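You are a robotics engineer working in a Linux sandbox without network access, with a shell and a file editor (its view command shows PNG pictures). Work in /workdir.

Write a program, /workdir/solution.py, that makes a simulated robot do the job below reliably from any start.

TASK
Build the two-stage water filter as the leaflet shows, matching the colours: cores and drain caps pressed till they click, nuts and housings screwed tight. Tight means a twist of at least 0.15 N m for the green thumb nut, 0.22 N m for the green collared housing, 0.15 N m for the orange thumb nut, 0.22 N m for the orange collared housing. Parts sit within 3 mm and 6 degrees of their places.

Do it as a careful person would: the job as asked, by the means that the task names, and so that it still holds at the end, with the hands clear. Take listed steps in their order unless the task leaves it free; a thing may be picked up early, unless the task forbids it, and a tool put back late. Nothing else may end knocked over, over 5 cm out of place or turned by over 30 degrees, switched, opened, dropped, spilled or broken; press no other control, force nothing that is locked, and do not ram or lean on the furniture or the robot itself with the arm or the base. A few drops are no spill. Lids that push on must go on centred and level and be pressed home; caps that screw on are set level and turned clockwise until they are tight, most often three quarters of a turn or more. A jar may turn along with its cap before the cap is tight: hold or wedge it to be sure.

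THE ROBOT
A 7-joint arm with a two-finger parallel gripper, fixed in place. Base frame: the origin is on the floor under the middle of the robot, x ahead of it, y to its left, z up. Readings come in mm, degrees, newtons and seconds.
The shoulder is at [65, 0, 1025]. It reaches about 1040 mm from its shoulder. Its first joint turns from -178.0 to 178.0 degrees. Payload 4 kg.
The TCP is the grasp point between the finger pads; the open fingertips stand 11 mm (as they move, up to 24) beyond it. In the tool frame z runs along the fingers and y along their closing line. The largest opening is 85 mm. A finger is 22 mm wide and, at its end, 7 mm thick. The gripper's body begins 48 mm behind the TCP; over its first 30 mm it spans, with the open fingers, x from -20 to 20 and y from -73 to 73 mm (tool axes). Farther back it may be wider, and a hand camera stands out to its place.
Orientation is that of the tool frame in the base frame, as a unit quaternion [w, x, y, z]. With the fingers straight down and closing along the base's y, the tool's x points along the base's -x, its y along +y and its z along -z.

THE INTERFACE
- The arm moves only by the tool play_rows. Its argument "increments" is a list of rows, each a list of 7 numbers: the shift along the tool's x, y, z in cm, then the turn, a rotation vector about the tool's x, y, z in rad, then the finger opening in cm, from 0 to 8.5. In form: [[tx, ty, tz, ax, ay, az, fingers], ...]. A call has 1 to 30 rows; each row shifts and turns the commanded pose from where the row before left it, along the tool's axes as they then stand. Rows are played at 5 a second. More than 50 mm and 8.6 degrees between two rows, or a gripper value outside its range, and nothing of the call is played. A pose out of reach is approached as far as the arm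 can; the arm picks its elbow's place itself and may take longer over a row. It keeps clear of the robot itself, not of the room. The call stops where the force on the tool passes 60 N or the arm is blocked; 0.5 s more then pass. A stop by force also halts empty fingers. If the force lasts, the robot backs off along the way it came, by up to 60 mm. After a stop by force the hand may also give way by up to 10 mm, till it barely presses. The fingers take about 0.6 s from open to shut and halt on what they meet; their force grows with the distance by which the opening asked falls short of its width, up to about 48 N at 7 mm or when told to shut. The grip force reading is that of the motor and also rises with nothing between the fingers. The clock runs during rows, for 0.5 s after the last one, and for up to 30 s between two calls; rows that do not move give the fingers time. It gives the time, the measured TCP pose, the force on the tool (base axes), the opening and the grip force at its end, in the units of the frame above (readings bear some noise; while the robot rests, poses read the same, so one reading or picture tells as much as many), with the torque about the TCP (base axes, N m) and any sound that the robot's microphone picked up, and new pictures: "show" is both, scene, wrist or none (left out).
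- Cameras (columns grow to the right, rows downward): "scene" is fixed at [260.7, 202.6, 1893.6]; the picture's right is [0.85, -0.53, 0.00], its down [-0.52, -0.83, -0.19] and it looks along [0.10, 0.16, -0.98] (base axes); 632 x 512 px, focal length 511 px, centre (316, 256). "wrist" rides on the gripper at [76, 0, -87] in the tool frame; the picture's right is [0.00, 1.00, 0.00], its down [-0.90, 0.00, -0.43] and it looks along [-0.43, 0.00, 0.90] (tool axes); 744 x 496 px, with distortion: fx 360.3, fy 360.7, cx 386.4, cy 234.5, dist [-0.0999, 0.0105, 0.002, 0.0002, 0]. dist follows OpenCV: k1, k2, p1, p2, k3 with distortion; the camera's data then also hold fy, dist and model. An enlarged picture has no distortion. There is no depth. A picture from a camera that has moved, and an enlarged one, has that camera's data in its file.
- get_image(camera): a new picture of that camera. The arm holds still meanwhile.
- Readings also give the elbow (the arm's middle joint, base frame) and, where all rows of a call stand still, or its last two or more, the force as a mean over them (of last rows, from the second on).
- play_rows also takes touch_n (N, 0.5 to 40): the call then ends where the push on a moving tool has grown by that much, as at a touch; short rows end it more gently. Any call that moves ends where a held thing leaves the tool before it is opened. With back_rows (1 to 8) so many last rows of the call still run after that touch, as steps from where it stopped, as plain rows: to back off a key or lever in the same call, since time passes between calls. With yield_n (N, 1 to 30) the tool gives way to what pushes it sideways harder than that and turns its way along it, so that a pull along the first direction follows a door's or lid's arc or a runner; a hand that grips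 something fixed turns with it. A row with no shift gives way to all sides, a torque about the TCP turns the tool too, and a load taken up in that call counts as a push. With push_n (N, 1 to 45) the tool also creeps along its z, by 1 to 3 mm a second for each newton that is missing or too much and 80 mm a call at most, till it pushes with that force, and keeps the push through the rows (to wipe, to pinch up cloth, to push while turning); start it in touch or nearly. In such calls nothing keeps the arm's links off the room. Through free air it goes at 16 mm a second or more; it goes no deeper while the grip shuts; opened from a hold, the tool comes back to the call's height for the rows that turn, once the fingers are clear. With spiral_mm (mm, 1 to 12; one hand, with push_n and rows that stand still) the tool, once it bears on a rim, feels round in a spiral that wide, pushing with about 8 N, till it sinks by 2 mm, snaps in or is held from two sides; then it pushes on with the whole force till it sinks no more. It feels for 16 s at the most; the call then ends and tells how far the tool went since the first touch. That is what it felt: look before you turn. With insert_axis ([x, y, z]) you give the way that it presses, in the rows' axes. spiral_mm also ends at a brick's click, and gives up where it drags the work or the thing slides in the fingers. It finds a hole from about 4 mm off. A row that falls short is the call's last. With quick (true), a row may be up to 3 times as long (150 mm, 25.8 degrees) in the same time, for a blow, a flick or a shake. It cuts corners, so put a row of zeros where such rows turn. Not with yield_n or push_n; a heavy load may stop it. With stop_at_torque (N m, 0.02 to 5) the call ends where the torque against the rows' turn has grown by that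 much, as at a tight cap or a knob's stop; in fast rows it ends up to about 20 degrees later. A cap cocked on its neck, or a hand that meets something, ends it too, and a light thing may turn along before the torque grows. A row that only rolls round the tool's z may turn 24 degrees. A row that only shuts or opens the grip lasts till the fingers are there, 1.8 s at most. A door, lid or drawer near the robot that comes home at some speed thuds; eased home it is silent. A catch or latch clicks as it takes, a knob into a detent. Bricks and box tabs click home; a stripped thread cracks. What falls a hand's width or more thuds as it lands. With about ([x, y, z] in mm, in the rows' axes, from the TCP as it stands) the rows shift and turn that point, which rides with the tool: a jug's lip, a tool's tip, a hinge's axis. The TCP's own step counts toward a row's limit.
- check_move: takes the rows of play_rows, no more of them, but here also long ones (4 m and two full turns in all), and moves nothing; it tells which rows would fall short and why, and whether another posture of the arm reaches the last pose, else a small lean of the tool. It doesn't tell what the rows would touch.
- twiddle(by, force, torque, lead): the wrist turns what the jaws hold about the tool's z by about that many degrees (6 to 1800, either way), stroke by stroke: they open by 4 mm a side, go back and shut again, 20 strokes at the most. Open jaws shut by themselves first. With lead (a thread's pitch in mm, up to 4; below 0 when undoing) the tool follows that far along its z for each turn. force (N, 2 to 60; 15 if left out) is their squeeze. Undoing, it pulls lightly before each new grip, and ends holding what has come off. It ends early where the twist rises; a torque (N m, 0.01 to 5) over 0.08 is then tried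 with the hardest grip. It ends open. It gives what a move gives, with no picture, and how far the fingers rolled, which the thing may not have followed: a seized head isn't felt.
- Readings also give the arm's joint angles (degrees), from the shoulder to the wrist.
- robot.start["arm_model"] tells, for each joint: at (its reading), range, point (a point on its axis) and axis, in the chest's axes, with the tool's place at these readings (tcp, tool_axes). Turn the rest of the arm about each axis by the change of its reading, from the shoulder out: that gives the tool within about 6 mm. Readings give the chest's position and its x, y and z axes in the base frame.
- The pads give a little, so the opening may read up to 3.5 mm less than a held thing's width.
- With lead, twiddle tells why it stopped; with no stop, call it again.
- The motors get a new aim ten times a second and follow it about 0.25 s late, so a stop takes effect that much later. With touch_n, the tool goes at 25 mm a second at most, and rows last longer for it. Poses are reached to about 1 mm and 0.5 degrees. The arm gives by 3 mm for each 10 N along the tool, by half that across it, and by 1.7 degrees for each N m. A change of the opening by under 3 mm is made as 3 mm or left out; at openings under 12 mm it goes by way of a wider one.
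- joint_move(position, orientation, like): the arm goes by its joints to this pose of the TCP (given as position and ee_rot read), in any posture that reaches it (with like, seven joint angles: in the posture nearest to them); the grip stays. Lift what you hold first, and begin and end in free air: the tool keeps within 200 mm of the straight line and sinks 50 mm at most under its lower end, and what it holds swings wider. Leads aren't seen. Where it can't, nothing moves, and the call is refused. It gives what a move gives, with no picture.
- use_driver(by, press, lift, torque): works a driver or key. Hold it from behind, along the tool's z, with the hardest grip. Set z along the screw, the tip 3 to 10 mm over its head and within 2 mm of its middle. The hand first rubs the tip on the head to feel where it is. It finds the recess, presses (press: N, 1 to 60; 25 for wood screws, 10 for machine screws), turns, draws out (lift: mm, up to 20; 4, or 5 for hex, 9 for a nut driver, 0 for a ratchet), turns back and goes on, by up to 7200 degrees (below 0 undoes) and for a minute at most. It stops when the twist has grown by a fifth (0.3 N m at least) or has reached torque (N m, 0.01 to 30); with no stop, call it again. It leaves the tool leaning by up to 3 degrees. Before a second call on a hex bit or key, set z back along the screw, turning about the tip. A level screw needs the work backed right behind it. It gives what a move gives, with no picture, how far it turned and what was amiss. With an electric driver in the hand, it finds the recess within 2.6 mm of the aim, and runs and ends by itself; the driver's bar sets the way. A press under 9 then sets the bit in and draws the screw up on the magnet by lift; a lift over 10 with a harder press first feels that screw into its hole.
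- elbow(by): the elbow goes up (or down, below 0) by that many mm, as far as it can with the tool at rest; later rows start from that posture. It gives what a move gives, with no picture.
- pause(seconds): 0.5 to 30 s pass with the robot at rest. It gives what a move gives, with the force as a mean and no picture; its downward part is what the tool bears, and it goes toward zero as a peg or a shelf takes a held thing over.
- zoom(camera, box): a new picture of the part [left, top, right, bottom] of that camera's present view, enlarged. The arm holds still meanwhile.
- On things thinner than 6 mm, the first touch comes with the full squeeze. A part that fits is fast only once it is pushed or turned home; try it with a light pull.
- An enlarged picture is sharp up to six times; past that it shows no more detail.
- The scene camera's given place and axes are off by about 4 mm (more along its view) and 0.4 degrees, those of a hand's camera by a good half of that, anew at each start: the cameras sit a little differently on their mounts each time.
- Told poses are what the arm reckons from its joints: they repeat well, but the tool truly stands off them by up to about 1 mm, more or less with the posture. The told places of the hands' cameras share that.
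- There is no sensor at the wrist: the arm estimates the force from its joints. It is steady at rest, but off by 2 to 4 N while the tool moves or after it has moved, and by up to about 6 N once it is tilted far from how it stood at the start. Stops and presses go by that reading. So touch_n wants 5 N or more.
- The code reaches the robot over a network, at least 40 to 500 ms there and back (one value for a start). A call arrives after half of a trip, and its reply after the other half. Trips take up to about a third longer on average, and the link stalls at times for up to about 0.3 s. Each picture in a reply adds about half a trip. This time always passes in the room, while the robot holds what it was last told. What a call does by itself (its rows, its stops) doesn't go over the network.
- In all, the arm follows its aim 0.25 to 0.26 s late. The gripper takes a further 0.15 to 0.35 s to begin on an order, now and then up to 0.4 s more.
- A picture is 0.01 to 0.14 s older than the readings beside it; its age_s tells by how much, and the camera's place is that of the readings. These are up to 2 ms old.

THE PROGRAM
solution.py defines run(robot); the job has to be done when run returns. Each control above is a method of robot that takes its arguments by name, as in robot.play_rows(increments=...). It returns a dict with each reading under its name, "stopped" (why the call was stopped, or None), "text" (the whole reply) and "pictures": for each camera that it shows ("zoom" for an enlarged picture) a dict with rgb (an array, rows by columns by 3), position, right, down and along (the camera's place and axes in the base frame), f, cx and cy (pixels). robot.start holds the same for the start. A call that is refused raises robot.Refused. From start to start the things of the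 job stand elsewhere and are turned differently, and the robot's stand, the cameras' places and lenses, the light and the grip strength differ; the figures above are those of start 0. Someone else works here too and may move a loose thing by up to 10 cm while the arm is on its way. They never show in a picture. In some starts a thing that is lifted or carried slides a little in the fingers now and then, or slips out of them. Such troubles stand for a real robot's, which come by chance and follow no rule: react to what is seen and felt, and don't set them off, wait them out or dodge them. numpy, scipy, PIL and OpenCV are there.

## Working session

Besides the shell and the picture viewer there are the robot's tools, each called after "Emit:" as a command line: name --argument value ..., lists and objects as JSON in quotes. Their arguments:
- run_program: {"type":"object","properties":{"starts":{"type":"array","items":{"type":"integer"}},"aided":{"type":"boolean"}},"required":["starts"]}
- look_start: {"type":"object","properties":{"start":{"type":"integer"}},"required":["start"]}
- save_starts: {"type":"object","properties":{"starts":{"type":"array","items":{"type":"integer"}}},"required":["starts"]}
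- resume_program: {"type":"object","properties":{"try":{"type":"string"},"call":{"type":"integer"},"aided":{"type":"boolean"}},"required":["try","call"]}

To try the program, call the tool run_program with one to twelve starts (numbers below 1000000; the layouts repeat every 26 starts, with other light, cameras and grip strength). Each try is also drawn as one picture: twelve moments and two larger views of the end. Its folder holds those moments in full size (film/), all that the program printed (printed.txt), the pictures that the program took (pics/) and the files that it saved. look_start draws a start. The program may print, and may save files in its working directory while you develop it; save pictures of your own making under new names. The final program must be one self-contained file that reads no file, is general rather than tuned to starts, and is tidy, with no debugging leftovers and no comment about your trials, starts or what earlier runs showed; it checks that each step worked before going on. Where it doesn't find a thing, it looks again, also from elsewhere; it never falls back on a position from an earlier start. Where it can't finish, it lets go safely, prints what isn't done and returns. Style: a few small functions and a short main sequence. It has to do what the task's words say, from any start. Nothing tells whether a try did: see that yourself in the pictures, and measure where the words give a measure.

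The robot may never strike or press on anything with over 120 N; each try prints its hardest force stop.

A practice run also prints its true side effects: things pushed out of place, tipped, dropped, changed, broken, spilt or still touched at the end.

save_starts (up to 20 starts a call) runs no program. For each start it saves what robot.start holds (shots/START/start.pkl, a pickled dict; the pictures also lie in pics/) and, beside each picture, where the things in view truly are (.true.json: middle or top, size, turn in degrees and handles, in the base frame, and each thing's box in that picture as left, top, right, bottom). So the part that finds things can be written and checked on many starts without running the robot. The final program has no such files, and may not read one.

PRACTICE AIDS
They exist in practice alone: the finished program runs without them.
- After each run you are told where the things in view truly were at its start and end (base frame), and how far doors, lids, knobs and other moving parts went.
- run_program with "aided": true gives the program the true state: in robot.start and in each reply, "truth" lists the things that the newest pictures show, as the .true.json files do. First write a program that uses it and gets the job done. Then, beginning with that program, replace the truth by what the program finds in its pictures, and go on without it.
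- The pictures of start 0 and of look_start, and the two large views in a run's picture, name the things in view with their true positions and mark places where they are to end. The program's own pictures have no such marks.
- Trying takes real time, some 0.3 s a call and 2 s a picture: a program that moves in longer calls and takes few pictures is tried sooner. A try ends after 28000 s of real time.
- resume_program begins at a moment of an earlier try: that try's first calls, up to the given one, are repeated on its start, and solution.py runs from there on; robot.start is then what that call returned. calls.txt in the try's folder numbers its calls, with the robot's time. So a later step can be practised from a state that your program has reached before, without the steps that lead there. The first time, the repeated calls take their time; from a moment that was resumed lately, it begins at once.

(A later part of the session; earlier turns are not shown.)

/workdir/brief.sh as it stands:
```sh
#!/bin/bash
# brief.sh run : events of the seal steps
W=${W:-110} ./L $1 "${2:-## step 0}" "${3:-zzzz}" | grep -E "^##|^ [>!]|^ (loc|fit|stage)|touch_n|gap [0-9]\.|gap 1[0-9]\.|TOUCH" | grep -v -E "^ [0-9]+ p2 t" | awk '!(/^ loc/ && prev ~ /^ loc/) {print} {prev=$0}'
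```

Emit:
run_program --starts '[78,60,83,84,85,86]'

```text
start 78: the program ran to its end; ended at 244 s after 139 calls; force stops 0; side effects: none; picture: runs/050_start78/film.png
truly, at the start (base frame, mm): housing seal middle [605.0, 243.0, 760.0], turned -39.0 degrees; white felt pad middle [243.0, 544.0, 745.0], turned 120.0 degrees; black carbon disc middle [223.0, 736.0, 745.0], turned -144.0 degrees; white felt pad middle [219.0, 644.0, 745.0], turned 17.0 degrees; black carbon disc middle [186.0, 502.0, 745.0], turned 137.0 degrees; white felt pad middle [255.0, 398.0, 745.0], turned -39.0 degrees; housing seal middle [677.0, 185.0, 760.0], turned -39.0 degrees; yellow strainer disc middle [70.0, 609.0, 744.0], turned -139.0 degrees; blue softener ring middle [88.0, 697.0, 746.0], turned 117.0 degrees; blue softener ring middle [319.0, 726.0, 746.0], turned -118.0 degrees; blue softener ring middle [390.0, 567.0, 746.0], turned -130.0 degrees; yellow strainer disc middle [427.0, 620.0, 744.0], turned -119.0 degrees; green core tube middle [338.0, 336.0, 752.0], turned 160.0 degrees; green thumb nut middle [471.0, 536.0, 745.0], turned -48.0 degrees; green collared housing middle [787.0, 122.0, 768.0], turned -3.0 degrees; red drain cap middle [768.0, 353.0, 747.0], turned -109.0 degrees
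truly, at the end (base frame, mm): housing seal middle [448.0, 452.0, 786.0], turned 43.0 degrees; white felt pad middle [243.0, 544.0, 745.0], turned 120.0 degrees; black carbon disc middle [223.0, 736.0, 745.0], turned -144.0 degrees; white felt pad middle [219.0, 644.0, 745.0], turned 17.0 degrees; black carbon disc middle [186.0, 502.0, 745.0], turned 137.0 degrees; white felt pad middle [255.0, 398.0, 745.0], turned -39.0 degrees; housing seal middle [522.0, 376.0, 786.0], turned -43.0 degrees; yellow strainer disc middle [70.0, 609.0, 744.0], turned -139.0 degrees; blue softener ring middle [88.0, 697.0, 746.0], turned 117.0 degrees; blue softener ring middle [319.0, 726.0, 746.0], turned -118.0 degrees; blue softener ring middle [390.0, 567.0, 746.0], turned -130.0 degrees; yellow strainer disc middle [427.0, 620.0, 744.0], turned -119.0 degrees; green core tube middle [338.0, 336.0, 752.0], turned 160.0 degrees; green thumb nut middle [471.0, 536.0, 745.0], turned -48.0 degrees; green collared housing middle [787.0, 122.0, 768.0], turned -3.0 degrees; red drain cap middle [768.0, 353.0, 747.0], turned -109.0 degrees

start 60: the program ran to its end; ended at 310 s after 147 calls; force stops 0; side effects: none; picture: runs/050_start60/film.png
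truly, at the start (base frame, mm): housing seal middle [506.0, 331.0, 760.0], turned -44.0 degrees; white felt pad middle [295.0, 769.0, 745.0], turned 134.0 degrees; black carbon disc middle [409.0, 351.0, 745.0], turned -178.0 degrees; white felt pad middle [126.0, 657.0, 745.0], turned 162.0 degrees; black carbon disc middle [208.0, 552.0, 745.0], turned 168.0 degrees; white felt pad middle [325.0, 657.0, 745.0], turned -30.0 degrees; housing seal middle [571.0, 266.0, 760.0], turned -44.0 degrees; yellow strainer disc middle [291.0, 585.0, 744.0], turned 96.0 degrees; blue softener ring middle [428.0, 616.0, 746.0], turned -78.0 degrees; blue softener ring middle [358.0, 709.0, 746.0], turned 37.0 degrees; blue softener ring middle [194.0, 719.0, 746.0], turned 1.0 degrees; yellow strainer disc middle [45.0, 629.0, 744.0], turned 97.0 degrees; green core tube middle [640.0, 453.0, 752.0], turned 108.0 degrees; green thumb nut middle [170.0, 596.0, 745.0], turned -50.0 degrees; green collared housing middle [607.0, 123.0, 768.0], turned 109.0 degrees; red drain cap middle [233.0, 497.0, 747.0], turned -109.0 degrees
truly, at the end (base frame, mm): housing seal middle [376.0, 521.0, 786.0], turned 65.0 degrees; white felt pad middle [295.0, 769.0, 745.0], turned 134.0 degrees; black carbon disc middle [409.0, 351.0, 745.0], turned -178.0 degrees; white felt pad middle [126.0, 657.0, 745.0], turned 162.0 degrees; black carbon disc middle [208.0, 552.0, 745.0], turned 168.0 degrees; white felt pad middle [325.0, 657.0, 745.0], turned -30.0 degrees; housing seal middle [451.0, 448.0, 786.0], turned 23.0 degrees; yellow strainer disc middle [291.0, 585.0, 744.0], turned 96.0 degrees; blue softener ring middle [428.0, 616.0, 746.0], turned -78.0 degrees; blue softener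 ring middle [358.0, 709.0, 746.0], turned 37.0 degrees; blue softener ring middle [194.0, 719.0, 746.0], turned 1.0 degrees; yellow strainer disc middle [45.0, 629.0, 744.0], turned 97.0 degrees; green core tube middle [640.0, 453.0, 752.0], turned 108.0 degrees; green thumb nut middle [170.0, 596.0, 745.0], turned -50.0 degrees; green collared housing middle [607.0, 123.0, 768.0], turned 109.0 degrees; red drain cap middle [233.0, 497.0, 747.0], turned -109.0 degrees
not dropped

start 83: the program ran to its end; ended at 372 s after 159 calls; force stops 0; side effects: none; picture: runs/050_start83/film.png
truly, at the start (base frame, mm): housing seal middle [457.0, 93.0, 760.0], turned -92.0 degrees; white felt pad middle [364.0, 484.0, 745.0], turned -54.0 degrees; black carbon disc middle [622.0, 635.0, 745.0], turned -25.0 degrees; white felt pad middle [599.0, 559.0, 745.0], turned -35.0 degrees; black carbon disc middle [425.0, 580.0, 745.0], turned -83.0 degrees; white felt pad middle [602.0, 251.0, 745.0], turned 176.0 degrees; housing seal middle [454.0, 1.0, 760.0], turned -92.0 degrees; yellow strainer disc middle [498.0, 595.0, 744.0], turned 88.0 degrees; blue softener ring middle [637.0, 370.0, 746.0], turned -172.0 degrees; blue softener ring middle [332.0, 377.0, 746.0], turned 5.0 degrees; blue softener ring middle [443.0, 503.0, 746.0], turned -87.0 degrees; yellow strainer disc middle [526.0, 446.0, 744.0], turned -7.0 degrees; green core tube middle [673.0, 17.0, 752.0], turned 93.0 degrees; green thumb nut middle [337.0, 85.0, 745.0], turned 163.0 degrees; green collared housing middle [390.0, -120.0, 768.0], turned -118.0 degrees; red drain cap middle [603.0, 470.0, 747.0], turned 78.0 degrees
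truly, at the end (base frame, mm): housing seal middle [486.0, 197.0, 786.0], turned -93.0 degrees; white felt pad middle [364.0, 484.0, 745.0], turned -54.0 degrees; black carbon disc middle [622.0, 635.0, 745.0], turned -25.0 degrees; white felt pad middle [599.0, 559.0, 745.0], turned -35.0 degrees; black carbon disc middle [425.0, 580.0, 745.0], turned -83.0 degrees; white felt pad middle [602.0, 251.0, 745.0], turned 176.0 degrees; housing seal middle [484.0, 303.0, 786.0], turned 82.0 degrees; yellow strainer disc middle [498.0, 595.0, 744.0], turned 88.0 degrees; blue softener ring middle [637.0, 370.0, 746.0], turned -172.0 degrees; blue softener ring middle [332.0, 377.0, 746.0], turned 5.0 degrees; blue softener ring middle [443.0, 503.0, 746.0], turned -87.0 degrees; yellow strainer disc middle [526.0, 446.0, 744.0], turned -7.0 degrees; green core tube middle [673.0, 17.0, 752.0], turned 93.0 degrees; green thumb nut middle [337.0, 85.0, 745.0], turned 163.0 degrees; green collared housing middle [390.0, -120.0, 768.0], turned -118.0 degrees; red drain cap middle [603.0, 470.0, 747.0], turned 78.0 degrees

start 84: the program ran to its end; ended at 297 s after 140 calls; force stops 0; side effects: none; picture: runs/050_start84/film.png
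truly, at the start (base frame, mm): housing seal middle [535.0, 228.0, 760.0], turned -46.0 degrees; white felt pad middle [374.0, 555.0, 745.0], turned -147.0 degrees; black carbon disc middle [85.0, 716.0, 745.0], turned -40.0 degrees; white felt pad middle [379.0, 281.0, 745.0], turned -114.0 degrees; black carbon disc middle [181.0, 776.0, 745.0], turned 179.0 degrees; white felt pad middle [348.0, 665.0, 745.0], turned 102.0 degrees; housing seal middle [599.0, 162.0, 760.0], turned -46.0 degrees; yellow strainer disc middle [96.0, 561.0, 744.0], turned -8.0 degrees; blue softener ring middle [449.0, 592.0, 746.0], turned -59.0 degrees; blue softener ring middle [305.0, 365.0, 746.0], turned -43.0 degrees; blue softener ring middle [289.0, 603.0, 746.0], turned -20.0 degrees; yellow strainer disc middle [218.0, 395.0, 744.0], turned -29.0 degrees; green core tube middle [507.0, 502.0, 752.0], turned -46.0 degrees; green thumb nut middle [569.0, 371.0, 745.0], turned -117.0 degrees; green collared housing middle [747.0, 354.0, 768.0], turned 121.0 degrees; red drain cap middle [255.0, 347.0, 747.0], turned 161.0 degrees
truly, at the end (base frame, mm): housing seal middle [376.0, 452.0, 786.0], turned 81.0 degrees; white felt pad middle [374.0, 555.0, 745.0], turned -147.0 degrees; black carbon disc middle [85.0, 716.0, 745.0], turned -40.0 degrees; white felt pad middle [379.0, 281.0, 745.0], turned -114.0 degrees; black carbon disc middle [181.0, 776.0, 745.0], turned 179.0 degrees; white felt pad middle [348.0, 665.0, 745.0], turned 102.0 degrees; housing seal middle [452.0, 376.0, 786.0], turned -43.0 degrees; yellow strainer disc middle [96.0, 561.0, 744.0], turned -8.0 degrees; blue softener ring middle [449.0, 592.0, 746.0], turned -59.0 degrees; blue softener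 ring middle [305.0, 365.0, 746.0], turned -43.0 degrees; blue softener ring middle [289.0, 603.0, 746.0], turned -20.0 degrees; yellow strainer disc middle [218.0, 395.0, 744.0], turned -29.0 degrees; green core tube middle [507.0, 502.0, 752.0], turned -46.0 degrees; green thumb nut middle [569.0, 371.0, 745.0], turned -117.0 degrees; green collared housing middle [747.0, 354.0, 768.0], turned 121.0 degrees; red drain cap middle [255.0, 347.0, 747.0], turned 161.0 degrees

start 85: the program ran to its end; ended at 395 s after 184 calls; force stops 0; side effects: none; picture: runs/050_start85/film.png
truly, at the start (base frame, mm): housing seal middle [471.0, 253.0, 760.0], turned -41.0 degrees; white felt pad middle [16.0, 734.0, 745.0], turned 47.0 degrees; black carbon disc middle [48.0, 613.0, 745.0], turned -4.0 degrees; white felt pad middle [119.0, 583.0, 745.0], turned -11.0 degrees; black carbon disc middle [204.0, 801.0, 745.0], turned -98.0 degrees; white felt pad middle [277.0, 509.0, 745.0], turned 101.0 degrees; housing seal middle [540.0, 193.0, 760.0], turned -41.0 degrees; yellow strainer disc middle [240.0, 587.0, 744.0], turned 147.0 degrees; blue softener ring middle [361.0, 235.0, 746.0], turned -117.0 degrees; blue softener ring middle [187.0, 336.0, 746.0], turned -120.0 degrees; blue softener ring middle [344.0, 742.0, 746.0], turned 5.0 degrees; yellow strainer disc middle [173.0, 646.0, 744.0], turned 159.0 degrees; green core tube middle [742.0, 252.0, 753.0], turned 42.0 degrees; green thumb nut middle [256.0, 295.0, 745.0], turned 179.0 degrees; green collared housing middle [638.0, 141.0, 768.0], turned 141.0 degrees; red drain cap middle [151.0, 524.0, 747.0], turned -15.0 degrees
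truly, at the end (base frame, mm): housing seal middle [416.0, 341.0, 786.0], turned -45.0 degrees; white felt pad middle [16.0, 734.0, 745.0], turned 47.0 degrees; black carbon disc middle [48.0, 613.0, 745.0], turned -4.0 degrees; white felt pad middle [119.0, 583.0, 745.0], turned -11.0 degrees; black carbon disc middle [204.0, 801.0, 745.0], turned -98.0 degrees; white felt pad middle [277.0, 509.0, 745.0], turned 101.0 degrees; housing seal middle [341.0, 416.0, 786.0], turned 113.0 degrees; yellow strainer disc middle [240.0, 587.0, 744.0], turned 147.0 degrees; blue softener ring middle [361.0, 235.0, 746.0], turned -117.0 degrees; blue softener ring middle [187.0, 336.0, 746.0], turned -120.0 degrees; blue softener ring middle [344.0, 742.0, 746.0], turned 5.0 degrees; yellow strainer disc middle [173.0, 646.0, 744.0], turned 159.0 degrees; green core tube middle [742.0, 252.0, 753.0], turned 42.0 degrees; green thumb nut middle [256.0, 295.0, 745.0], turned 179.0 degrees; green collared housing middle [638.0, 141.0, 768.0], turned 141.0 degrees; red drain cap middle [151.0, 524.0, 747.0], turned -15.0 degrees
Trouble with the black seal of the orange stage: the arm stopped in row 2: the held thing left the tool; the commanded pose is now the measured one.

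start 86: the program ran to its end; ended at 321 s after 152 calls; force stops 0; side effects: none; picture: runs/050_start86/film.png
truly, at the start (base frame, mm): housing seal middle [506.0, 331.0, 760.0], turned -44.0 degrees; white felt pad middle [295.0, 769.0, 745.0], turned 134.0 degrees; black carbon disc middle [409.0, 351.0, 745.0], turned -178.0 degrees; white felt pad middle [126.0, 657.0, 745.0], turned 162.0 degrees; black carbon disc middle [208.0, 552.0, 745.0], turned 168.0 degrees; white felt pad middle [325.0, 657.0, 745.0], turned -30.0 degrees; housing seal middle [571.0, 266.0, 760.0], turned -44.0 degrees; yellow strainer disc middle [291.0, 585.0, 744.0], turned 96.0 degrees; blue softener ring middle [428.0, 616.0, 746.0], turned -78.0 degrees; blue softener ring middle [358.0, 709.0, 746.0], turned 37.0 degrees; blue softener ring middle [194.0, 719.0, 746.0], turned 1.0 degrees; yellow strainer disc middle [45.0, 629.0, 744.0], turned 97.0 degrees; green core tube middle [640.0, 453.0, 752.0], turned 108.0 degrees; green thumb nut middle [170.0, 596.0, 745.0], turned -50.0 degrees; green collared housing middle [607.0, 123.0, 768.0], turned 109.0 degrees; red drain cap middle [233.0, 497.0, 747.0], turned -109.0 degrees
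truly, at the end (base frame, mm): housing seal middle [376.0, 523.0, 786.0], turned 69.0 degrees; white felt pad middle [295.0, 769.0, 745.0], turned 134.0 degrees; black carbon disc middle [409.0, 351.0, 745.0], turned -178.0 degrees; white felt pad middle [126.0, 657.0, 745.0], turned 162.0 degrees; black carbon disc middle [208.0, 552.0, 745.0], turned 168.0 degrees; white felt pad middle [325.0, 657.0, 745.0], turned -30.0 degrees; housing seal middle [451.0, 447.0, 786.0], turned -41.0 degrees; yellow strainer disc middle [291.0, 585.0, 744.0], turned 96.0 degrees; blue softener ring middle [428.0, 616.0, 746.0], turned -78.0 degrees; blue softener ring middle [358.0, 709.0, 746.0], turned 37.0 degrees; blue softener ring middle [194.0, 719.0, 746.0], turned 1.0 degrees; yellow strainer disc middle [45.0, 629.0, 744.0], turned 97.0 degrees; green core tube middle [640.0, 453.0, 752.0], turned 108.0 degrees; green thumb nut middle [170.0, 596.0, 745.0], turned -50.0 degrees; green collared housing middle [607.0, 123.0, 768.0], turned 109.0 degrees; red drain cap middle [233.0, 497.0, 747.0], turned -109.0 degrees
```

```bash
cd /workdir && ls && wc -l src/*.py && cat exp.py && ./brief.sh 050_start60 | head -80
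```

```text
L
brief.sh
build.py
dev.py
ed.py
exp.py
exp_discs.py
expbase.py
geo.py
lib0.py
pics
runs
seals.py
shots
solution.py
src
start0
tools.py
   96 src/a_base.py
  115 src/b_parts.py
  194 src/c_vision.py
  147 src/c_wfind.py
   94 src/d_reach.py
  153 src/d_sbench.py
  156 src/e_arm.py
  124 src/f_survey.py
  119 src/g_plan.py
  206 src/h_handle.py
   99 src/i_seal.py
  134 src/j_fasten.py
   53 src/z_main.py
 1690 total
_ds=do_step
def do_step(arm,bench,step):
    if step.kind is not SEAL: raise SystemExit
    _first[0]=step.stage=='green'
    _ds(arm,bench,step)
_first=[0]
_r2=run
def run(robot):
    try: _r2(robot)
    except SystemExit: pass
_tip=tip_seal
def tip_seal(arm,bench,grasp,aside): return _tip(arm,bench,grasp,aside+3)
_drop=drop_seal
def drop_seal(arm,bench,grasp,step):
    if _first[0]:
        _first[0]=0; return False
    r=_drop(arm,bench,grasp,step)
    if not r: both('not dropped')
    return r
ATTEMPTS=3
## step 0 the black seal of the green stage
 > approach black seal
 fit 17 black seal [506.1 331.7 758.4] tilt 0.0 moved [ 0.1 -0. 0.3] 0.0deg share 1.00
 > tip_seal
 33 p10 {'touch_n': 8} t 87.3 [506.0, 331.5, 776.4] gap 69.3 0.0 
 loc 18 black seal [510.9 326.3 758.6] tilt 16.7 of 13 share 1.00
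 > pinch_seal
 39 p8 t 99.2 [493.8, 343.2, 820.0] gap 19.6 0.2 
 42 p8 {'touch_n': 6} t 104.1 [493.8, 343.4, 786.3] gap 19.6 0.1 
 44 p6 {'touch_n': 20} t 107.9 [494.3, 343.8, 812.4] gap 7.9 33.8 
 > set_down
 45 p30 t 114.9 [291.8, 397.4, 818.7] gap 7.9 34.1 
 46 p1 t 115.9 [291.7, 397.1, 818.8] gap 7.9 34.0 
 47 p21 {'touch_n': 6} t 121.0 [292.0, 397.5, 764.4] gap 7.7 32.6 row 21: TOUCH 
 > approach black seal
 fit 19 black seal [305.5 419.2 740.4] tilt 0.0 moved [ 0.4 -0.2 0.3] 0.0deg share 1.00
 > pinch_seal
 55 p8 {'touch_n': 6} t 138.1 [317.8, 440.4, 764.4] gap 19.6 0.0 row 8: TOUCH 
 57 p6 {'touch_n': 20} t 141.8 [317.6, 440.3, 789.7] gap 7.7 14.1 
 > drop_seal
 58 p9 t 144.4 [389.0, 543.8, 884.4] gap 7.7 14.1 
 loc 20 black seal [377.8 521.3 861.1] tilt 0.5 of 6 share 1.00
 60 p4 t 147.0 [386.4, 541.9, 832.4] gap 7.7 13.9 
 64 p6 {'touch_n': 6} t 152.9 [386.4, 542.3, 824.9] gap 7.7 14.1 row 6: TOUCH 
 67 p4 t 157.2 [386.5, 543.2, 826.0] gap 16.1 0.0 
 68 p4 t 158.8 [386.1, 542.5, 896.0] gap 16.1 0.1 
 loc 21 black seal [377.2 522.2 788. ] tilt 6.5 of 1 share 1.00
 stage [ 0.5 -1. 3.9] tilt 6.5 1.00
 loc 22 black seal [377.3 522.2 788.5] tilt 6.7 of 1 share 1.00
 stage [ 0.6 -1.1 4.5] tilt 6.7 1.00
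 78 p8 {'touch_n': 7} t 176.3 [376.7, 522.9, 809.1] gap 49.3 0.2 
 loc 23 black seal [376.9 522.2 784.9] tilt 0.5 of 1 share 1.00
 stage [ 0.1 -1. 0.8] tilt 0.5 1.00
## step 1 the black seal of the orange stage
 > approach black seal
 fit 24 black seal [572.5 267. 758.6] tilt 0.0 moved [0. 0.4 0.5] 0.0deg share 1.00
 > tip_seal
 88 p10 {'touch_n': 8} t 195.5 [572.3, 267.1, 776.1] gap 69.3 0.0 
 loc 25 black seal [580.9 265.4 757.7] tilt 27.2 of 13 share 1.00
 > pinch_seal
 99 p8 {'touch_n': 6} t 214.7 [559.2, 268.8, 789.4] gap 20.5 0.0 
 101 p6 {'touch_n': 20} t 218.4 [559.3, 269.5, 815.8] gap 7.9 35.7 
 > drop_seal
 102 p13 t 221.8 [427.3, 451.4, 881.0] gap 7.9 35.4 
 loc 26 black seal [449.1 447.5 849. ] tilt 27.0 of 6 share 0.99
 > set_down
 104 p15 t 226.7 [292.4, 396.8, 819.7] gap 7.9 35.4 
 105 p21 {'touch_n': 6} t 231.7 [291.5, 397.1, 764.2] gap 7.7 33.6 row 21: TOUCH 
 > approach black seal
 fit 27 black seal [305.9 419.3 740.4] tilt 0.0 moved [ 0.4 -0.2 0.3] 0.0deg share 1.00
 > pinch_seal
 115 p8 {'touch_n': 6} t 251.1 [318.1, 441.0, 764.1] gap 20.5 0.1 row 8: TOUCH 
 117 p6 {'touch_n': 20} t 254.7 [318.4, 440.4, 789.2] gap 7.3 12.2 
 > drop_seal
 118 p10 t 257.6 [463.9, 469.7, 884.7] gap 7.3 12.4 
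 loc 28 black seal [452.6 448.2 861.3] tilt 0.3 of 6 share 1.00
 120 p4 t 260.1 [461.3, 467.0, 832.9] gap 7.3 12.2 
 124 p6 {'touch_n': 6} t 265.9 [462.2, 466.7, 825.0] gap 7.3 12.0 row 6: TOUCH 
 127 p4 t 270.4 [462.3, 467.6, 826.3] gap 16.1 0.1 
 128 p4 t 272.0 [461.4, 468.1, 896.4] gap 15.6 0.1 
 loc 29 black seal [452.4 447.2 786.4] tilt 8.2 of 1 share 0.85
 stage [ 0.3 0.3 12.2] tilt 5.0 1.00
 loc 32 black seal [452.3 448.3 796.7] tilt 4.9 of 1 share 1.00
 stage [ 0.4 0.2 12.6] tilt 4.9 1.00
 136 p3 {'touch_n': 7} t 291.0 [452.3, 448.3, 824.2] gap 36.1 0.2 
 143 p5 {'touch_n': 7} t 302.9 [452.4, 448.5, 811.1] gap 48.8 0.1 
 loc 33 black seal [452.2 448.9 785. ] tilt 0.9 of 1 share 1.00
 stage [0.3 0.7 1. ] tilt 0.9 1.00
```

```bash
cd /workdir && ./brief.sh 050_start85 | head -80
```

```text
## step 0 the black seal of the green stage
 > approach black seal
 fit 17 black seal [539.3 193.3 758.3] tilt 0.0 moved [ 0.3 -0.2 0.3] 0.0deg share 1.00
 > tip_seal
 60 p10 {'touch_n': 8} t 166.2 [539.0, 192.7, 775.6] gap 69.3 0.0 
 loc 18 black seal [541.1 186.4 758.5] tilt 12.2 of 13 share 1.00
 > pinch_seal
 69 p8 {'touch_n': 6} t 181.5 [534.6, 210.1, 785.2] gap 20.0 0.0 
 71 p6 {'touch_n': 20} t 184.9 [534.1, 209.9, 810.5] gap 8.1 31.2 
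 > set_down
 72 p26 t 191.0 [151.3, 398.3, 819.2] gap 8.1 32.0 
 73 p21 {'touch_n': 6} t 195.9 [151.3, 397.7, 764.1] gap 7.5 32.0 row 21: TOUCH 
 > approach black seal
 fit 19 black seal [156. 422.5 740.1] tilt 0.0 moved [ 0.1 -0.1 0.2] 0.0deg share 1.00
 > pinch_seal
 79 p7 t 207.2 [144.2, 400.8, 794.7] gap 19.7 0.0 
 84 p8 {'touch_n': 6} t 214.3 [142.5, 400.7, 764.2] gap 19.7 0.1 row 8: TOUCH 
 86 p6 {'touch_n': 20} t 217.8 [143.7, 400.5, 790.0] gap 7.5 31.7 
 > drop_seal
 87 p13 t 221.1 [327.3, 394.2, 884.9] gap 7.5 32.0 
 loc 20 black seal [339.8 416.9 861.1] tilt 1.9 of 6 share 0.99
 89 p4 t 223.3 [330.6, 395.8, 833.1] gap 7.5 32.1 
 93 p6 {'touch_n': 6} t 228.8 [330.1, 396.6, 825.4] gap 7.5 31.8 row 6: TOUCH 
 96 p4 t 232.8 [329.8, 395.8, 826.4] gap 16.5 0.2 
 97 p4 t 234.3 [328.7, 396.0, 895.9] gap 16.5 0.0 
 loc 21 black seal [340.4 416.5 784. ] tilt 5.0 of 1 share 0.89
 stage [ 0.5 -0.2 7.9] tilt 13.1 1.00
 loc 24 black seal [340.4 415.9 792.5] tilt 13.9 of 1 share 1.00
 stage [ 0.4 -0.6 8.5] tilt 13.9 1.00
 105 p3 {'touch_n': 7} t 251.3 [340.0, 416.7, 825.1] gap 36.5 0.5 
 112 p5 {'touch_n': 7} t 262.7 [341.0, 416.2, 815.2] gap 49.6 0.3 row 5: TOUCH 
 loc 25 black seal [339.9 416.4 784.6] tilt 0.5 of 1 share 1.00
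 stage [-0.1 -0.1 0.6] tilt 0.5 1.00
## step 1 the black seal of the orange stage
 > approach black seal
 fit 26 black seal [469.9 253.6 758.2] tilt 0.0 moved [0.2 0. 0.2] 0.0deg share 1.00
 > tip_seal
 121 p10 {'touch_n': 8} t 282.4 [469.2, 253.0, 775.3] gap 69.3 0.0 
 loc 27 black seal [475.8 250.4 758.4] tilt 15.9 of 13 share 1.00
 > pinch_seal
 129 p8 {'touch_n': 6} t 297.0 [456.0, 262.8, 785.5] gap 20.3 0.1 
 131 p6 {'touch_n': 20} t 300.4 [455.9, 263.5, 811.8] gap 8.1 31.0 
 > drop_seal
 132 p10 t 303.1 [395.1, 354.3, 880.2] gap 8.1 31.7 
 loc 28 black seal [413.8 341.9 853.4] tilt 14.1 of 6 share 1.00
 134 p4 t 305.5 [394.0, 355.6, 828.9] gap 8.1 32.1 
 136 p6 {'touch_n': 6} t 308.7 [394.0, 355.5, 823.1] gap 8.1 31.7 row 6: TOUCH 
 139 p4 t 313.0 [394.2, 355.8, 824.5] gap 15.7 0.0 
 140 p4 t 314.6 [393.9, 355.9, 894.5] gap 15.7 0.1 
 loc 29 black seal [416. 340.8 787.9] tilt 8.5 of 1 share 0.83
 stage [ 0.4 -0.4 11.8] tilt 9.0 1.00
 loc 32 black seal [415.5 341.5 795.9] tilt 10.0 of 1 share 1.00
 stage [ 0.3 -0.1 12. ] tilt 10.0 1.00
 150 p3 {'touch_n': 7} t 331.1 [415.4, 341.8, 825.8] gap 36.5 0.4 
 > free_hand
 > take_stock
 loc 33 black seal [414.8 342.3 795.5] tilt 7.0 of 1 share 0.99
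 stage [-0.4 0.6 11.5] tilt 7.0 0.99
 loc 34 black seal [414.8 343.6 788.8] tilt 6.3 of 1 share 0.83
 stage [-0.4 0.6 11.5] tilt 7.5 1.00
 loc 37 black seal [415. 342. 795.3] tilt 7.2 of 1 share 1.00
 stage [-0.2 0.3 11.4] tilt 7.2 1.00
 172 p3 {'touch_n': 7} t 375.0 [415.1, 342.1, 825.2] gap 36.5 1.0 
 179 p5 {'touch_n': 7} t 385.4 [415.7, 341.8, 820.9] gap 49.6 0.4 row 4: TOUCH 
 loc 38 black seal [415.7 341.7 784.5] tilt 0.4 of 1 share 1.00
 stage [0.5 0.1 0.6] tilt 0.4 1.00
```

```bash
cd /workdir && cat src/a_base.py src/b_parts.py src/c_vision.py
```

```text
"""Builds the two-stage water filter shown on the leaflet.

Lengths are in mm and angles in degrees. A pose is a 4x4 matrix. Every part is a solid of
revolution: its pose has its origin in the middle of its lower end and its z along its axis.
"""
import copy
import functools
import itertools
from dataclasses import dataclass, replace

import cv2
import numpy as np
from scipy import ndimage, optimize
from scipy.spatial import ConvexHull
from scipy.spatial.transform import Rotation

X, Y, Z = np.eye(3)


class Trouble(Exception):
    """A step did not work out."""


# ---------------------------------------------------------------- geometry

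def unit(v):
    return v / np.maximum(np.linalg.norm(v, axis=-1, keepdims=True), 1e-9)


def wrap(angle):
    return (angle + 180) % 360 - 180


def heading(v):
    return np.degrees(np.arctan2(v[1], v[0]))


def angle_between(a, b):
    return np.degrees(np.arccos(np.clip(unit(a) @ unit(b), -1, 1)))


def turn(axis, degrees):
    return cv2.Rodrigues(unit(axis) * np.radians(degrees))[0]


def pose_of(position, axes=np.eye(3)):
    pose = np.eye(4)
    pose[:3, :3], pose[:3, 3] = axes, position
    return pose


def carried(pose, points):
    return points @ pose[:3, :3].T + pose[:3, 3]


def shifted(pose, by):
    return pose_of(pose[:3, 3] + by, pose[:3, :3])


def swung(pose, rotation, pivot):
    return pose_of(pivot + rotation @ (pose[:3, 3] - pivot), rotation @ pose[:3, :3])


def angle_apart(a, b):
    return np.degrees(np.arccos(np.clip((np.sum(a[:3, :3] * b[:3, :3]) - 1) / 2, -1, 1)))


def between(start, goal, step):
    """Poses on the straight way from start to goal, at most a step and 8 degrees apart."""
    shift, spin = goal[:3, 3] - start[:3, 3], Rotation.from_matrix(goal[:3, :3] @ start[:3, :3].T).as_rotvec()
    count = int(max(np.linalg.norm(shift) / step, angle_apart(start, goal) / 8)) + 1
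    return [pose_of(start[:3, 3] + shift * share, Rotation.from_rotvec(spin * share).as_matrix() @ start[:3, :3])
            for share in np.arange(1, count + 1) / count]


def tool_axes(yaw, lean=0.0, roll=0.0):
    """Fingers down with the camera's side towards yaw; lean swings the fingertips to that side, roll to its left."""
    return turn(Z, yaw) @ turn(X, 180 + roll) @ turn(Y, lean)


def yaw_lean_roll(pose):
    yaw, roll = heading(pose[:3, 1]) + 90, -np.degrees(np.arcsin(pose[2, 1]))
    ahead, _, down = pose[:3, 2] @ tool_axes(yaw, 0, roll)
    return yaw, np.degrees(np.arctan2(ahead, down)), roll


def circle(count):
    angles = np.arange(count) * 2 * np.pi / count
    return np.stack([np.cos(angles), np.sin(angles), 0 * angles], axis=1)


def finger_reach(opening):
    """How far the fingertips stand beyond the TCP."""
    return np.interp(opening, [0, 11, 22, 37, 48, 58, 72, 85], [24.4, 24.4, 24.2, 22.9, 21.4, 19.4, 15.7, 10.8])


# ---------------------------------------------------------------- the parts

@dataclass(frozen=True)
class Kind:
    """A sort of part. Solids and glass are cylinders (from, to, radius) along its axis.

    bore is the radius of the hole through its first solid, and rests are the ways in which it
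    can lie on a table: (tilt of its axis, height of its origin).
    """
    form: str
    colour: str
    solids: tuple
    rests: tuple
    bore: float = 0.0
    glass: tuple = ()

    @property
    def name(self):
        return f"{self.colour} {self.form}"

    @property
    def mask(self):
        return "thin black" if self.form == "seal" else self.colour

    @property
    def length(self):
        return max(solid[1] for solid in self.solids)

    @property
    def radius(self):
        return max(solid[2] for solid in self.solids)


def puck(form, colour, height, radius, bore):
    return Kind(form, colour, ((0, height, radius),), ((0, 0), (90, radius - 0.5)), bore)


STAGES = ("green", "orange")
DISC = {colour: puck("disc", colour, height, 18.5, 7.0)
        for colour, height in (("white", 10), ("black", 10), ("blue", 11), ("yellow", 8))}
NUT = {colour: puck("nut", colour, 11, 14.9, 4.8) for colour in STAGES}
FELT = DISC["white"]
CAP = puck("cap", "red", 14, 10.5, 0)
SEAL = Kind("seal", "black", ((0, 4, 29.1),), ((0, 0),), 23.6)
BOSS = {colour: Kind("boss", colour, ((0, 16, 22.5),), ((0, 44),), 6.4) for colour in STAGES}
CORE = {colour: Kind("core", colour, ((0.5, 12, 5.5), (12, 15, 18.5), (15, 62, 6.0), (63, 77.5, 3.9)), ((103, 21),))
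        for colour in STAGES}
HOUSING = {colour: Kind("housing", colour, ((0, 16, 28.8), (90, 98, 5.9)), ((92, 29), (0, 0)), 23.5, ((16, 90, 26.7),))
           for colour in STAGES}
STACKS = {"green": ("white", "black", "white", "black", "white"),
          "orange": ("yellow", "blue", "blue", "blue", "yellow")}
LOOSE = (*HOUSING.values(), *CORE.values(), *DISC.values(), *NUT.values(), CAP, SEAL)


@dataclass(frozen=True)
class Step:
    """A part and its place: it ends so high above the top of its stage's boss, and lies higher by loose until it is made fast."""
    stage: str
    kind: Kind
    height: float
    loose: float = 0.0

    def __str__(self):
        return f"the {self.kind.name} of the {self.stage} stage"


def leaflet_steps():
    def stacked(stage, layers):
        return 3 + sum(DISC[colour].length for colour in STACKS[stage][:layers])

    return [*(Step(stage, SEAL, -16, 9) for stage in STAGES),
            *(Step(stage, CORE[stage], -12, 3) for stage in STAGES),
            *(Step(stage, DISC[STACKS[stage][layer]], stacked(stage, layer)) for layer in range(5) for stage in STAGES),
            *(Step(stage, NUT[stage], stacked(stage, 5), 60 - stacked(stage, 5)) for stage in STAGES),
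            *(Step(stage, HOUSING[stage], -12, 6) for stage in STAGES),
            *(Step(stage, CAP, 77, 1) for stage in STAGES)]


@dataclass(eq=False)
class Part:
    kind: Kind
    pose: np.ndarray
    score: float = 1.0

    @property
    def middle(self):
        return carried(self.pose, Z * self.kind.length / 2)

    @property
    def tilt(self):
        return angle_between(self.pose[:3, 2], Z)

    def overlaps(self, other):
        """Whether the two must be one and the same part."""
        reach = max(1.6 * self.kind.radius, self.kind.length)
        return other.kind is self.kind and np.linalg.norm(other.middle - self.middle) < reach


def centred(kind, place, level, rest, towards):
    """The pose of a part that rests on a level with the middle of its widest piece over a place."""
    low, high, _ = max(kind.solids, key=lambda solid: solid[2])
    axes = turn(Z, towards) @ turn(Y, rest[0])
    return pose_of([*(place - axes[:, 2] * (low + high) / 2)[:2], level + rest[1]], axes)


def aslant(kind, middle, *tilts):
    """Poses of a part about a middle, leaning every way by each of these angles."""
    leans = [turn(axis, tilt) for tilt in tilts for axis in circle(8 if tilt else 1)]
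    return [pose_of(middle - axes[:, 2] * kind.length / 2, axes) for axes in leans]


def hull_points(kind, pose, margin=0.0):
    return carried(pose, np.concatenate([circle(12) * (r + margin) + Z * height
                                         for low, high, r in kind.solids + kind.glass
                                         for height in (low - margin, high + margin)]))
# ---------------------------------------------------------------- pictures

HUES = {"red": (-12, 13), "orange": (14, 30), "yellow": (37, 56), "green": (95, 160), "blue": (200, 232)}
SATURATIONS = {"red": 0.36, "orange": 0.45, "yellow": 0.5, "green": 0.3, "blue": 0.42}


class View:
    """A picture with its camera; mount corrects the camera's told pose, and screens are parts that hide others."""

    def __init__(self, picture, mount=np.eye(4), hand=None, screens=()):
        self.rgb, self.hand, self.screens = picture["rgb"], hand, screens
        self.told = pose_of(picture["position"], np.column_stack([picture[k] for k in ("right", "down", "along")]))
        self.pose = self.told @ mount
        self.eye = self.pose[:3, 3]
        self.focal = np.array([picture["f"], picture.get("fy", picture["f"])])
        self.centre = np.array([picture["cx"], picture["cy"]]) - 0.5
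        self.distortion = picture.get("dist", np.zeros(5))
        self.size = np.array(self.rgb.shape[1::-1])

    def project(self, points):
        local = (points - self.eye) @ self.pose[:3, :3]
        x, y = (local[..., k] / np.maximum(local[..., 2], 1e-3) for k in (0, 1))
        k1, k2, p1, p2, _ = self.distortion
        r2 = np.minimum(x * x + y * y, 4.0)
        radial = 1 + k1 * r2 + k2 * r2 * r2
        bent = np.stack([x * radial + 2 * p1 * x * y + p2 * (r2 + 2 * x * x),
                         y * radial + 2 * p2 * x * y + p1 * (r2 + 2 * y * y)], axis=-1)
        return bent * self.focal + self.centre

    def on_level(self, pixels, z):
        """The points at height z that these pixels show."""
        flat = ((np.reshape(pixels, (-1, 1, 2)) - self.centre) / self.focal).astype(float)
        flat = cv2.undistortPoints(flat, np.eye(3), np.asarray(self.distortion, float))[:, 0]
        rays = np.column_stack([flat, np.ones(len(flat))]) @ self.pose[:3, :3].T
        return self.eye + rays * (z - self.eye[2]) / np.minimum(rays[:, 2:], -1e-3)

    def pixels_per_mm(self, points):
        return self.focal[0] / np.maximum((points - self.eye) @ self.pose[:3, 2], 1.0)

    def frames(self, points, margin=2):
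        pixels = self.project(points)
        return np.all((pixels > margin) & (pixels < self.size - 1 - margin), axis=-1)

    def shows(self, points, margin=2):
        """Which points lie in the picture, and behind neither the hand nor a screen."""
        shown = self.frames(points, margin) & ~hidden_by_hand(points, self.eye, *self.hand)
        for part in self.screens:
            shown &= ~hidden_by_part(points, self.eye, part.kind, part.pose)
        return shown


def ramp(values, middle, width):
    return np.clip((values - middle) / width + 0.5, 0, 1)


def hsv_layers(rgb):
    return cv2.split(cv2.cvtColor(cv2.GaussianBlur(rgb.astype(np.float32), (0, 0), 0.7), cv2.COLOR_RGB2HSV))


def hue_mask(layers, colour):
    """How surely each pixel has this colour, from 0 to 1."""
    hue, saturation, value = layers
    low, high = HUES[colour]
    in_hue = (high - low) / 2 - np.abs(wrap(hue - (low + high) / 2))
    return ramp(in_hue, 0, 4) * ramp(saturation, SATURATIONS[colour], 0.12) * ramp(value, 22, 15)


def sample(image, pixels):
    grid = pixels.reshape(-1, pixels.shape[-2], 2).astype(np.float32)
    values = cv2.remap(image, grid, None, cv2.INTER_LINEAR, borderMode=cv2.BORDER_REPLICATE)
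    return values.reshape(pixels.shape[:-1] + image.shape[2:])


def has_colour(view, part):
    """Whether the upper end of a standing part shows the part's colour."""
    low, high, radius = part.kind.solids[-1]
    ring = carried(part.pose, high * Z + circle(24) * (radius + part.kind.bore * (low == 0)) / 2)
    layers, pixels = hsv_layers(view.rgb), view.project(ring[view.shows(ring)])
    if len(pixels) < 3:
        return False
    shown = [colour for colour in HUES if sample(hue_mask(layers, colour), pixels).mean() > 0.4]
    bright = np.median(sample(layers[2], pixels)) > 0.48 * np.percentile(layers[2], 80)
    return part.kind.colour in (shown or ["white" if bright else "black"])


def hidden_by_hand(points, eye, tool, opening):
    """Which points lie behind a finger or the palm."""
    rays = points[:, None] + (eye - points)[:, None] * np.linspace(0, 0.95, 96)[:, None]
    x, y, z = np.moveaxis(carried(np.linalg.inv(tool), rays), -1, 0)
    back, out = finger_reach(opening) - z, np.abs(y) - opening / 2
    finger = (np.abs(x) < 12.5) & (back > -1.5) & (out > -1.2) & (out < 9 + 0.25 * back)
    slit = np.interp(z, [-70, finger_reach(opening) - 42], [5, opening / 2 - 1]) * (z > -50)
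    links = (np.abs(x) < 21) & (back > 36) & (np.abs(y) >= slit) & (np.abs(y) < 76)
    return (finger | links).any(axis=1)


def hidden_by_part(points, eye, kind, pose=np.eye(4)):
    """Which points lie behind a part."""
    rays = carried(np.linalg.inv(pose), points[:, None] + unit(eye - points)[:, None] * np.geomspace(0.7, 100, 40)[:, None])
    height, radius = rays[..., 2], np.hypot(rays[..., 0], rays[..., 1])
    hidden = np.zeros(len(points), bool)
    for low, high, outer in kind.solids + kind.glass:
        inner = kind.bore if kind.bore and low == 0 else -1
        hidden |= ((height > low + 0.15) & (height < high - 0.15) & (radius < outer - 0.15)
                   & (radius > inner + 0.15)).any(axis=1)
    return hidden


def visible_edges(kind, pose, eye):
    """Points on the rims and outlines of a part that the eye sees, with their directions."""
    eye = carried(np.linalg.inv(pose), eye)
    points, tangents = [], []
    rims = [(height, r) for low, high, r in kind.solids for height in (low, high)]
    rims += [(height, kind.bore) for height in kind.solids[0][:2] if kind.bore]
    for height, r in rims:
        spokes = circle(int(np.clip(5 * r, 24, 110)))
        points.append(spokes * r + height * Z)
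        tangents.append(np.cross(Z, spokes))
    for low, high, r in kind.solids:
        heights = np.arange(low + 1, high - 0.5, 1.0)[:, None]
        beside = np.degrees(np.arccos(min(1.0, r / max(np.hypot(*eye[:2]), 1e-6))))
        for side in (-1, 1) if beside > 30 else ():
            points.append(turn(Z, heading(eye) + side * beside)[:, 0] * r + heights * Z)
            tangents.append(np.tile(Z, (len(heights), 1)))
    points, tangents = np.concatenate(points), np.concatenate(tangents)
    seen = ~hidden_by_part(points, eye, kind)
    return carried(pose, points[seen]), tangents[seen] @ pose[:3, :3].T


def edge_strengths(view, features, points, normals, offsets):
    """How clear an edge the picture has at these offsets (mm) across each point's edge, from 0 to 1."""
    scale = view.pixels_per_mm(points)[:, None, None]
    pixels = view.project(points)[:, None] + normals[:, None] * offsets[:, None] * scale
    half = normals[:, None] * np.maximum(0.22 * scale, 1.1)
    contrast = np.sum((sample(features, pixels + half) - sample(features, pixels - half)) ** 2, axis=-1)
    return contrast / (contrast + 0.2 ** 2) + 0.03 * np.sqrt(contrast)


def best_blend(strengths, offsets, slopes, start, spread):
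    """The blend of movements that lays the most points on edges, by a narrowing random search."""
    random = np.random.default_rng(0)
    rows, step = np.arange(len(slopes)), offsets[1] - offsets[0]
    mean, covariance = np.zeros(len(start)), np.eye(len(start)) * spread ** 2
    for count in (4000, 1000, 600, 400, 400, 300, 300):
        tries = random.multivariate_normal(mean, covariance, count)
        tries[0] = mean
        index = np.clip(np.rint((tries @ slopes.T - offsets[0]) / step), 0, len(offsets) - 1).astype(int)
        scores = strengths[rows, index].mean(axis=1) - 0.004 * np.sum((tries + start) ** 2, axis=1)
        best = tries[np.argsort(-scores)[:25]]
        mean = best[0]
        covariance = 1.3 * (best - mean).T @ (best - mean) / len(best) + 1e-9 * np.eye(len(start))
    return mean


def fit(view, kind, pose, shifts, turns=()):
    """Moves a part's model onto its edges in the picture.

    shifts (mm) and turns (axis times degrees) are the ways in which it may move, each as long as
    it is likely to be. Gives the pose and the share of the model's edges that the picture shows.
    """
    pixel = 1 / view.pixels_per_mm(pose[:3, 3])
    layers = np.log(cv2.GaussianBlur(view.rgb.astype(np.float32), (0, 0), max(0.6, 0.08 / pixel)) + 8)
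    features = np.dstack([layers, 0.5 * hue_mask(hsv_layers(view.rgb), kind.colour)]) if kind.colour in HUES else layers
    moves = np.array([[*s, 0, 0, 0] for s in shifts] + [[0, 0, 0, *np.radians(t)] for t in turns])
    blend, share = np.zeros(len(moves)), 0.0
    for spread, slack in ((1.0, 0.7), (0.4, 0.4), (0.2, 0.25), (0.1, 0.15)):
        pivot = carried(pose, Z * kind.length / 2)
        points, tangents = visible_edges(kind, pose, view.eye)
        seen = view.shows(points)
        if seen.sum() < 30:
            return pose, 0.0
        points, tangents = points[seen], tangents[seen]
        pixels = view.project(points)
        normals = unit(view.project(points + 0.1 * tangents) - pixels) @ [[0, 1], [-1, 0]]
        steps = moves[:, None, :3] + np.cross(moves[:, None, 3:], points - pivot)
        slopes = 100 * np.sum((view.project(points + 0.01 * steps) - pixels) * normals, axis=-1).T
        slopes /= view.pixels_per_mm(points)[:, None]
        span = 1.5 + 2.5 * spread * np.linalg.norm(slopes, axis=1).max()
        offsets = np.arange(-span, span, max(0.04, slack / 4))
        sharp = edge_strengths(view, features, points, normals, offsets)
        strengths = ndimage.gaussian_filter1d(sharp, slack / (offsets[1] - offsets[0]), axis=1)
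        change = best_blend(strengths / np.percentile(strengths.max(axis=1), 80), offsets, slopes, blend, spread)
        blend += change
        move = change @ moves
        pose = shifted(swung(pose, Rotation.from_rotvec(move[3:]).as_matrix(), pivot), move[:3])
        near = np.abs(offsets - (slopes @ change)[:, None]) < 0.35
        share = np.mean((sharp * near).max(axis=1) > 0.3)
    return pose, share


def locate(view, kind, guesses, across=2.5):
    """The part that fits the picture best, free to shift and lean from any of these poses."""
    fits = [fit(view, kind, guess, [across * X, across * Y, 2.5 * Z], 4.5 * guess[:3, :2].T) for guess in guesses]
    return Part(kind, *max(fits, key=lambda one: one[1]))
```

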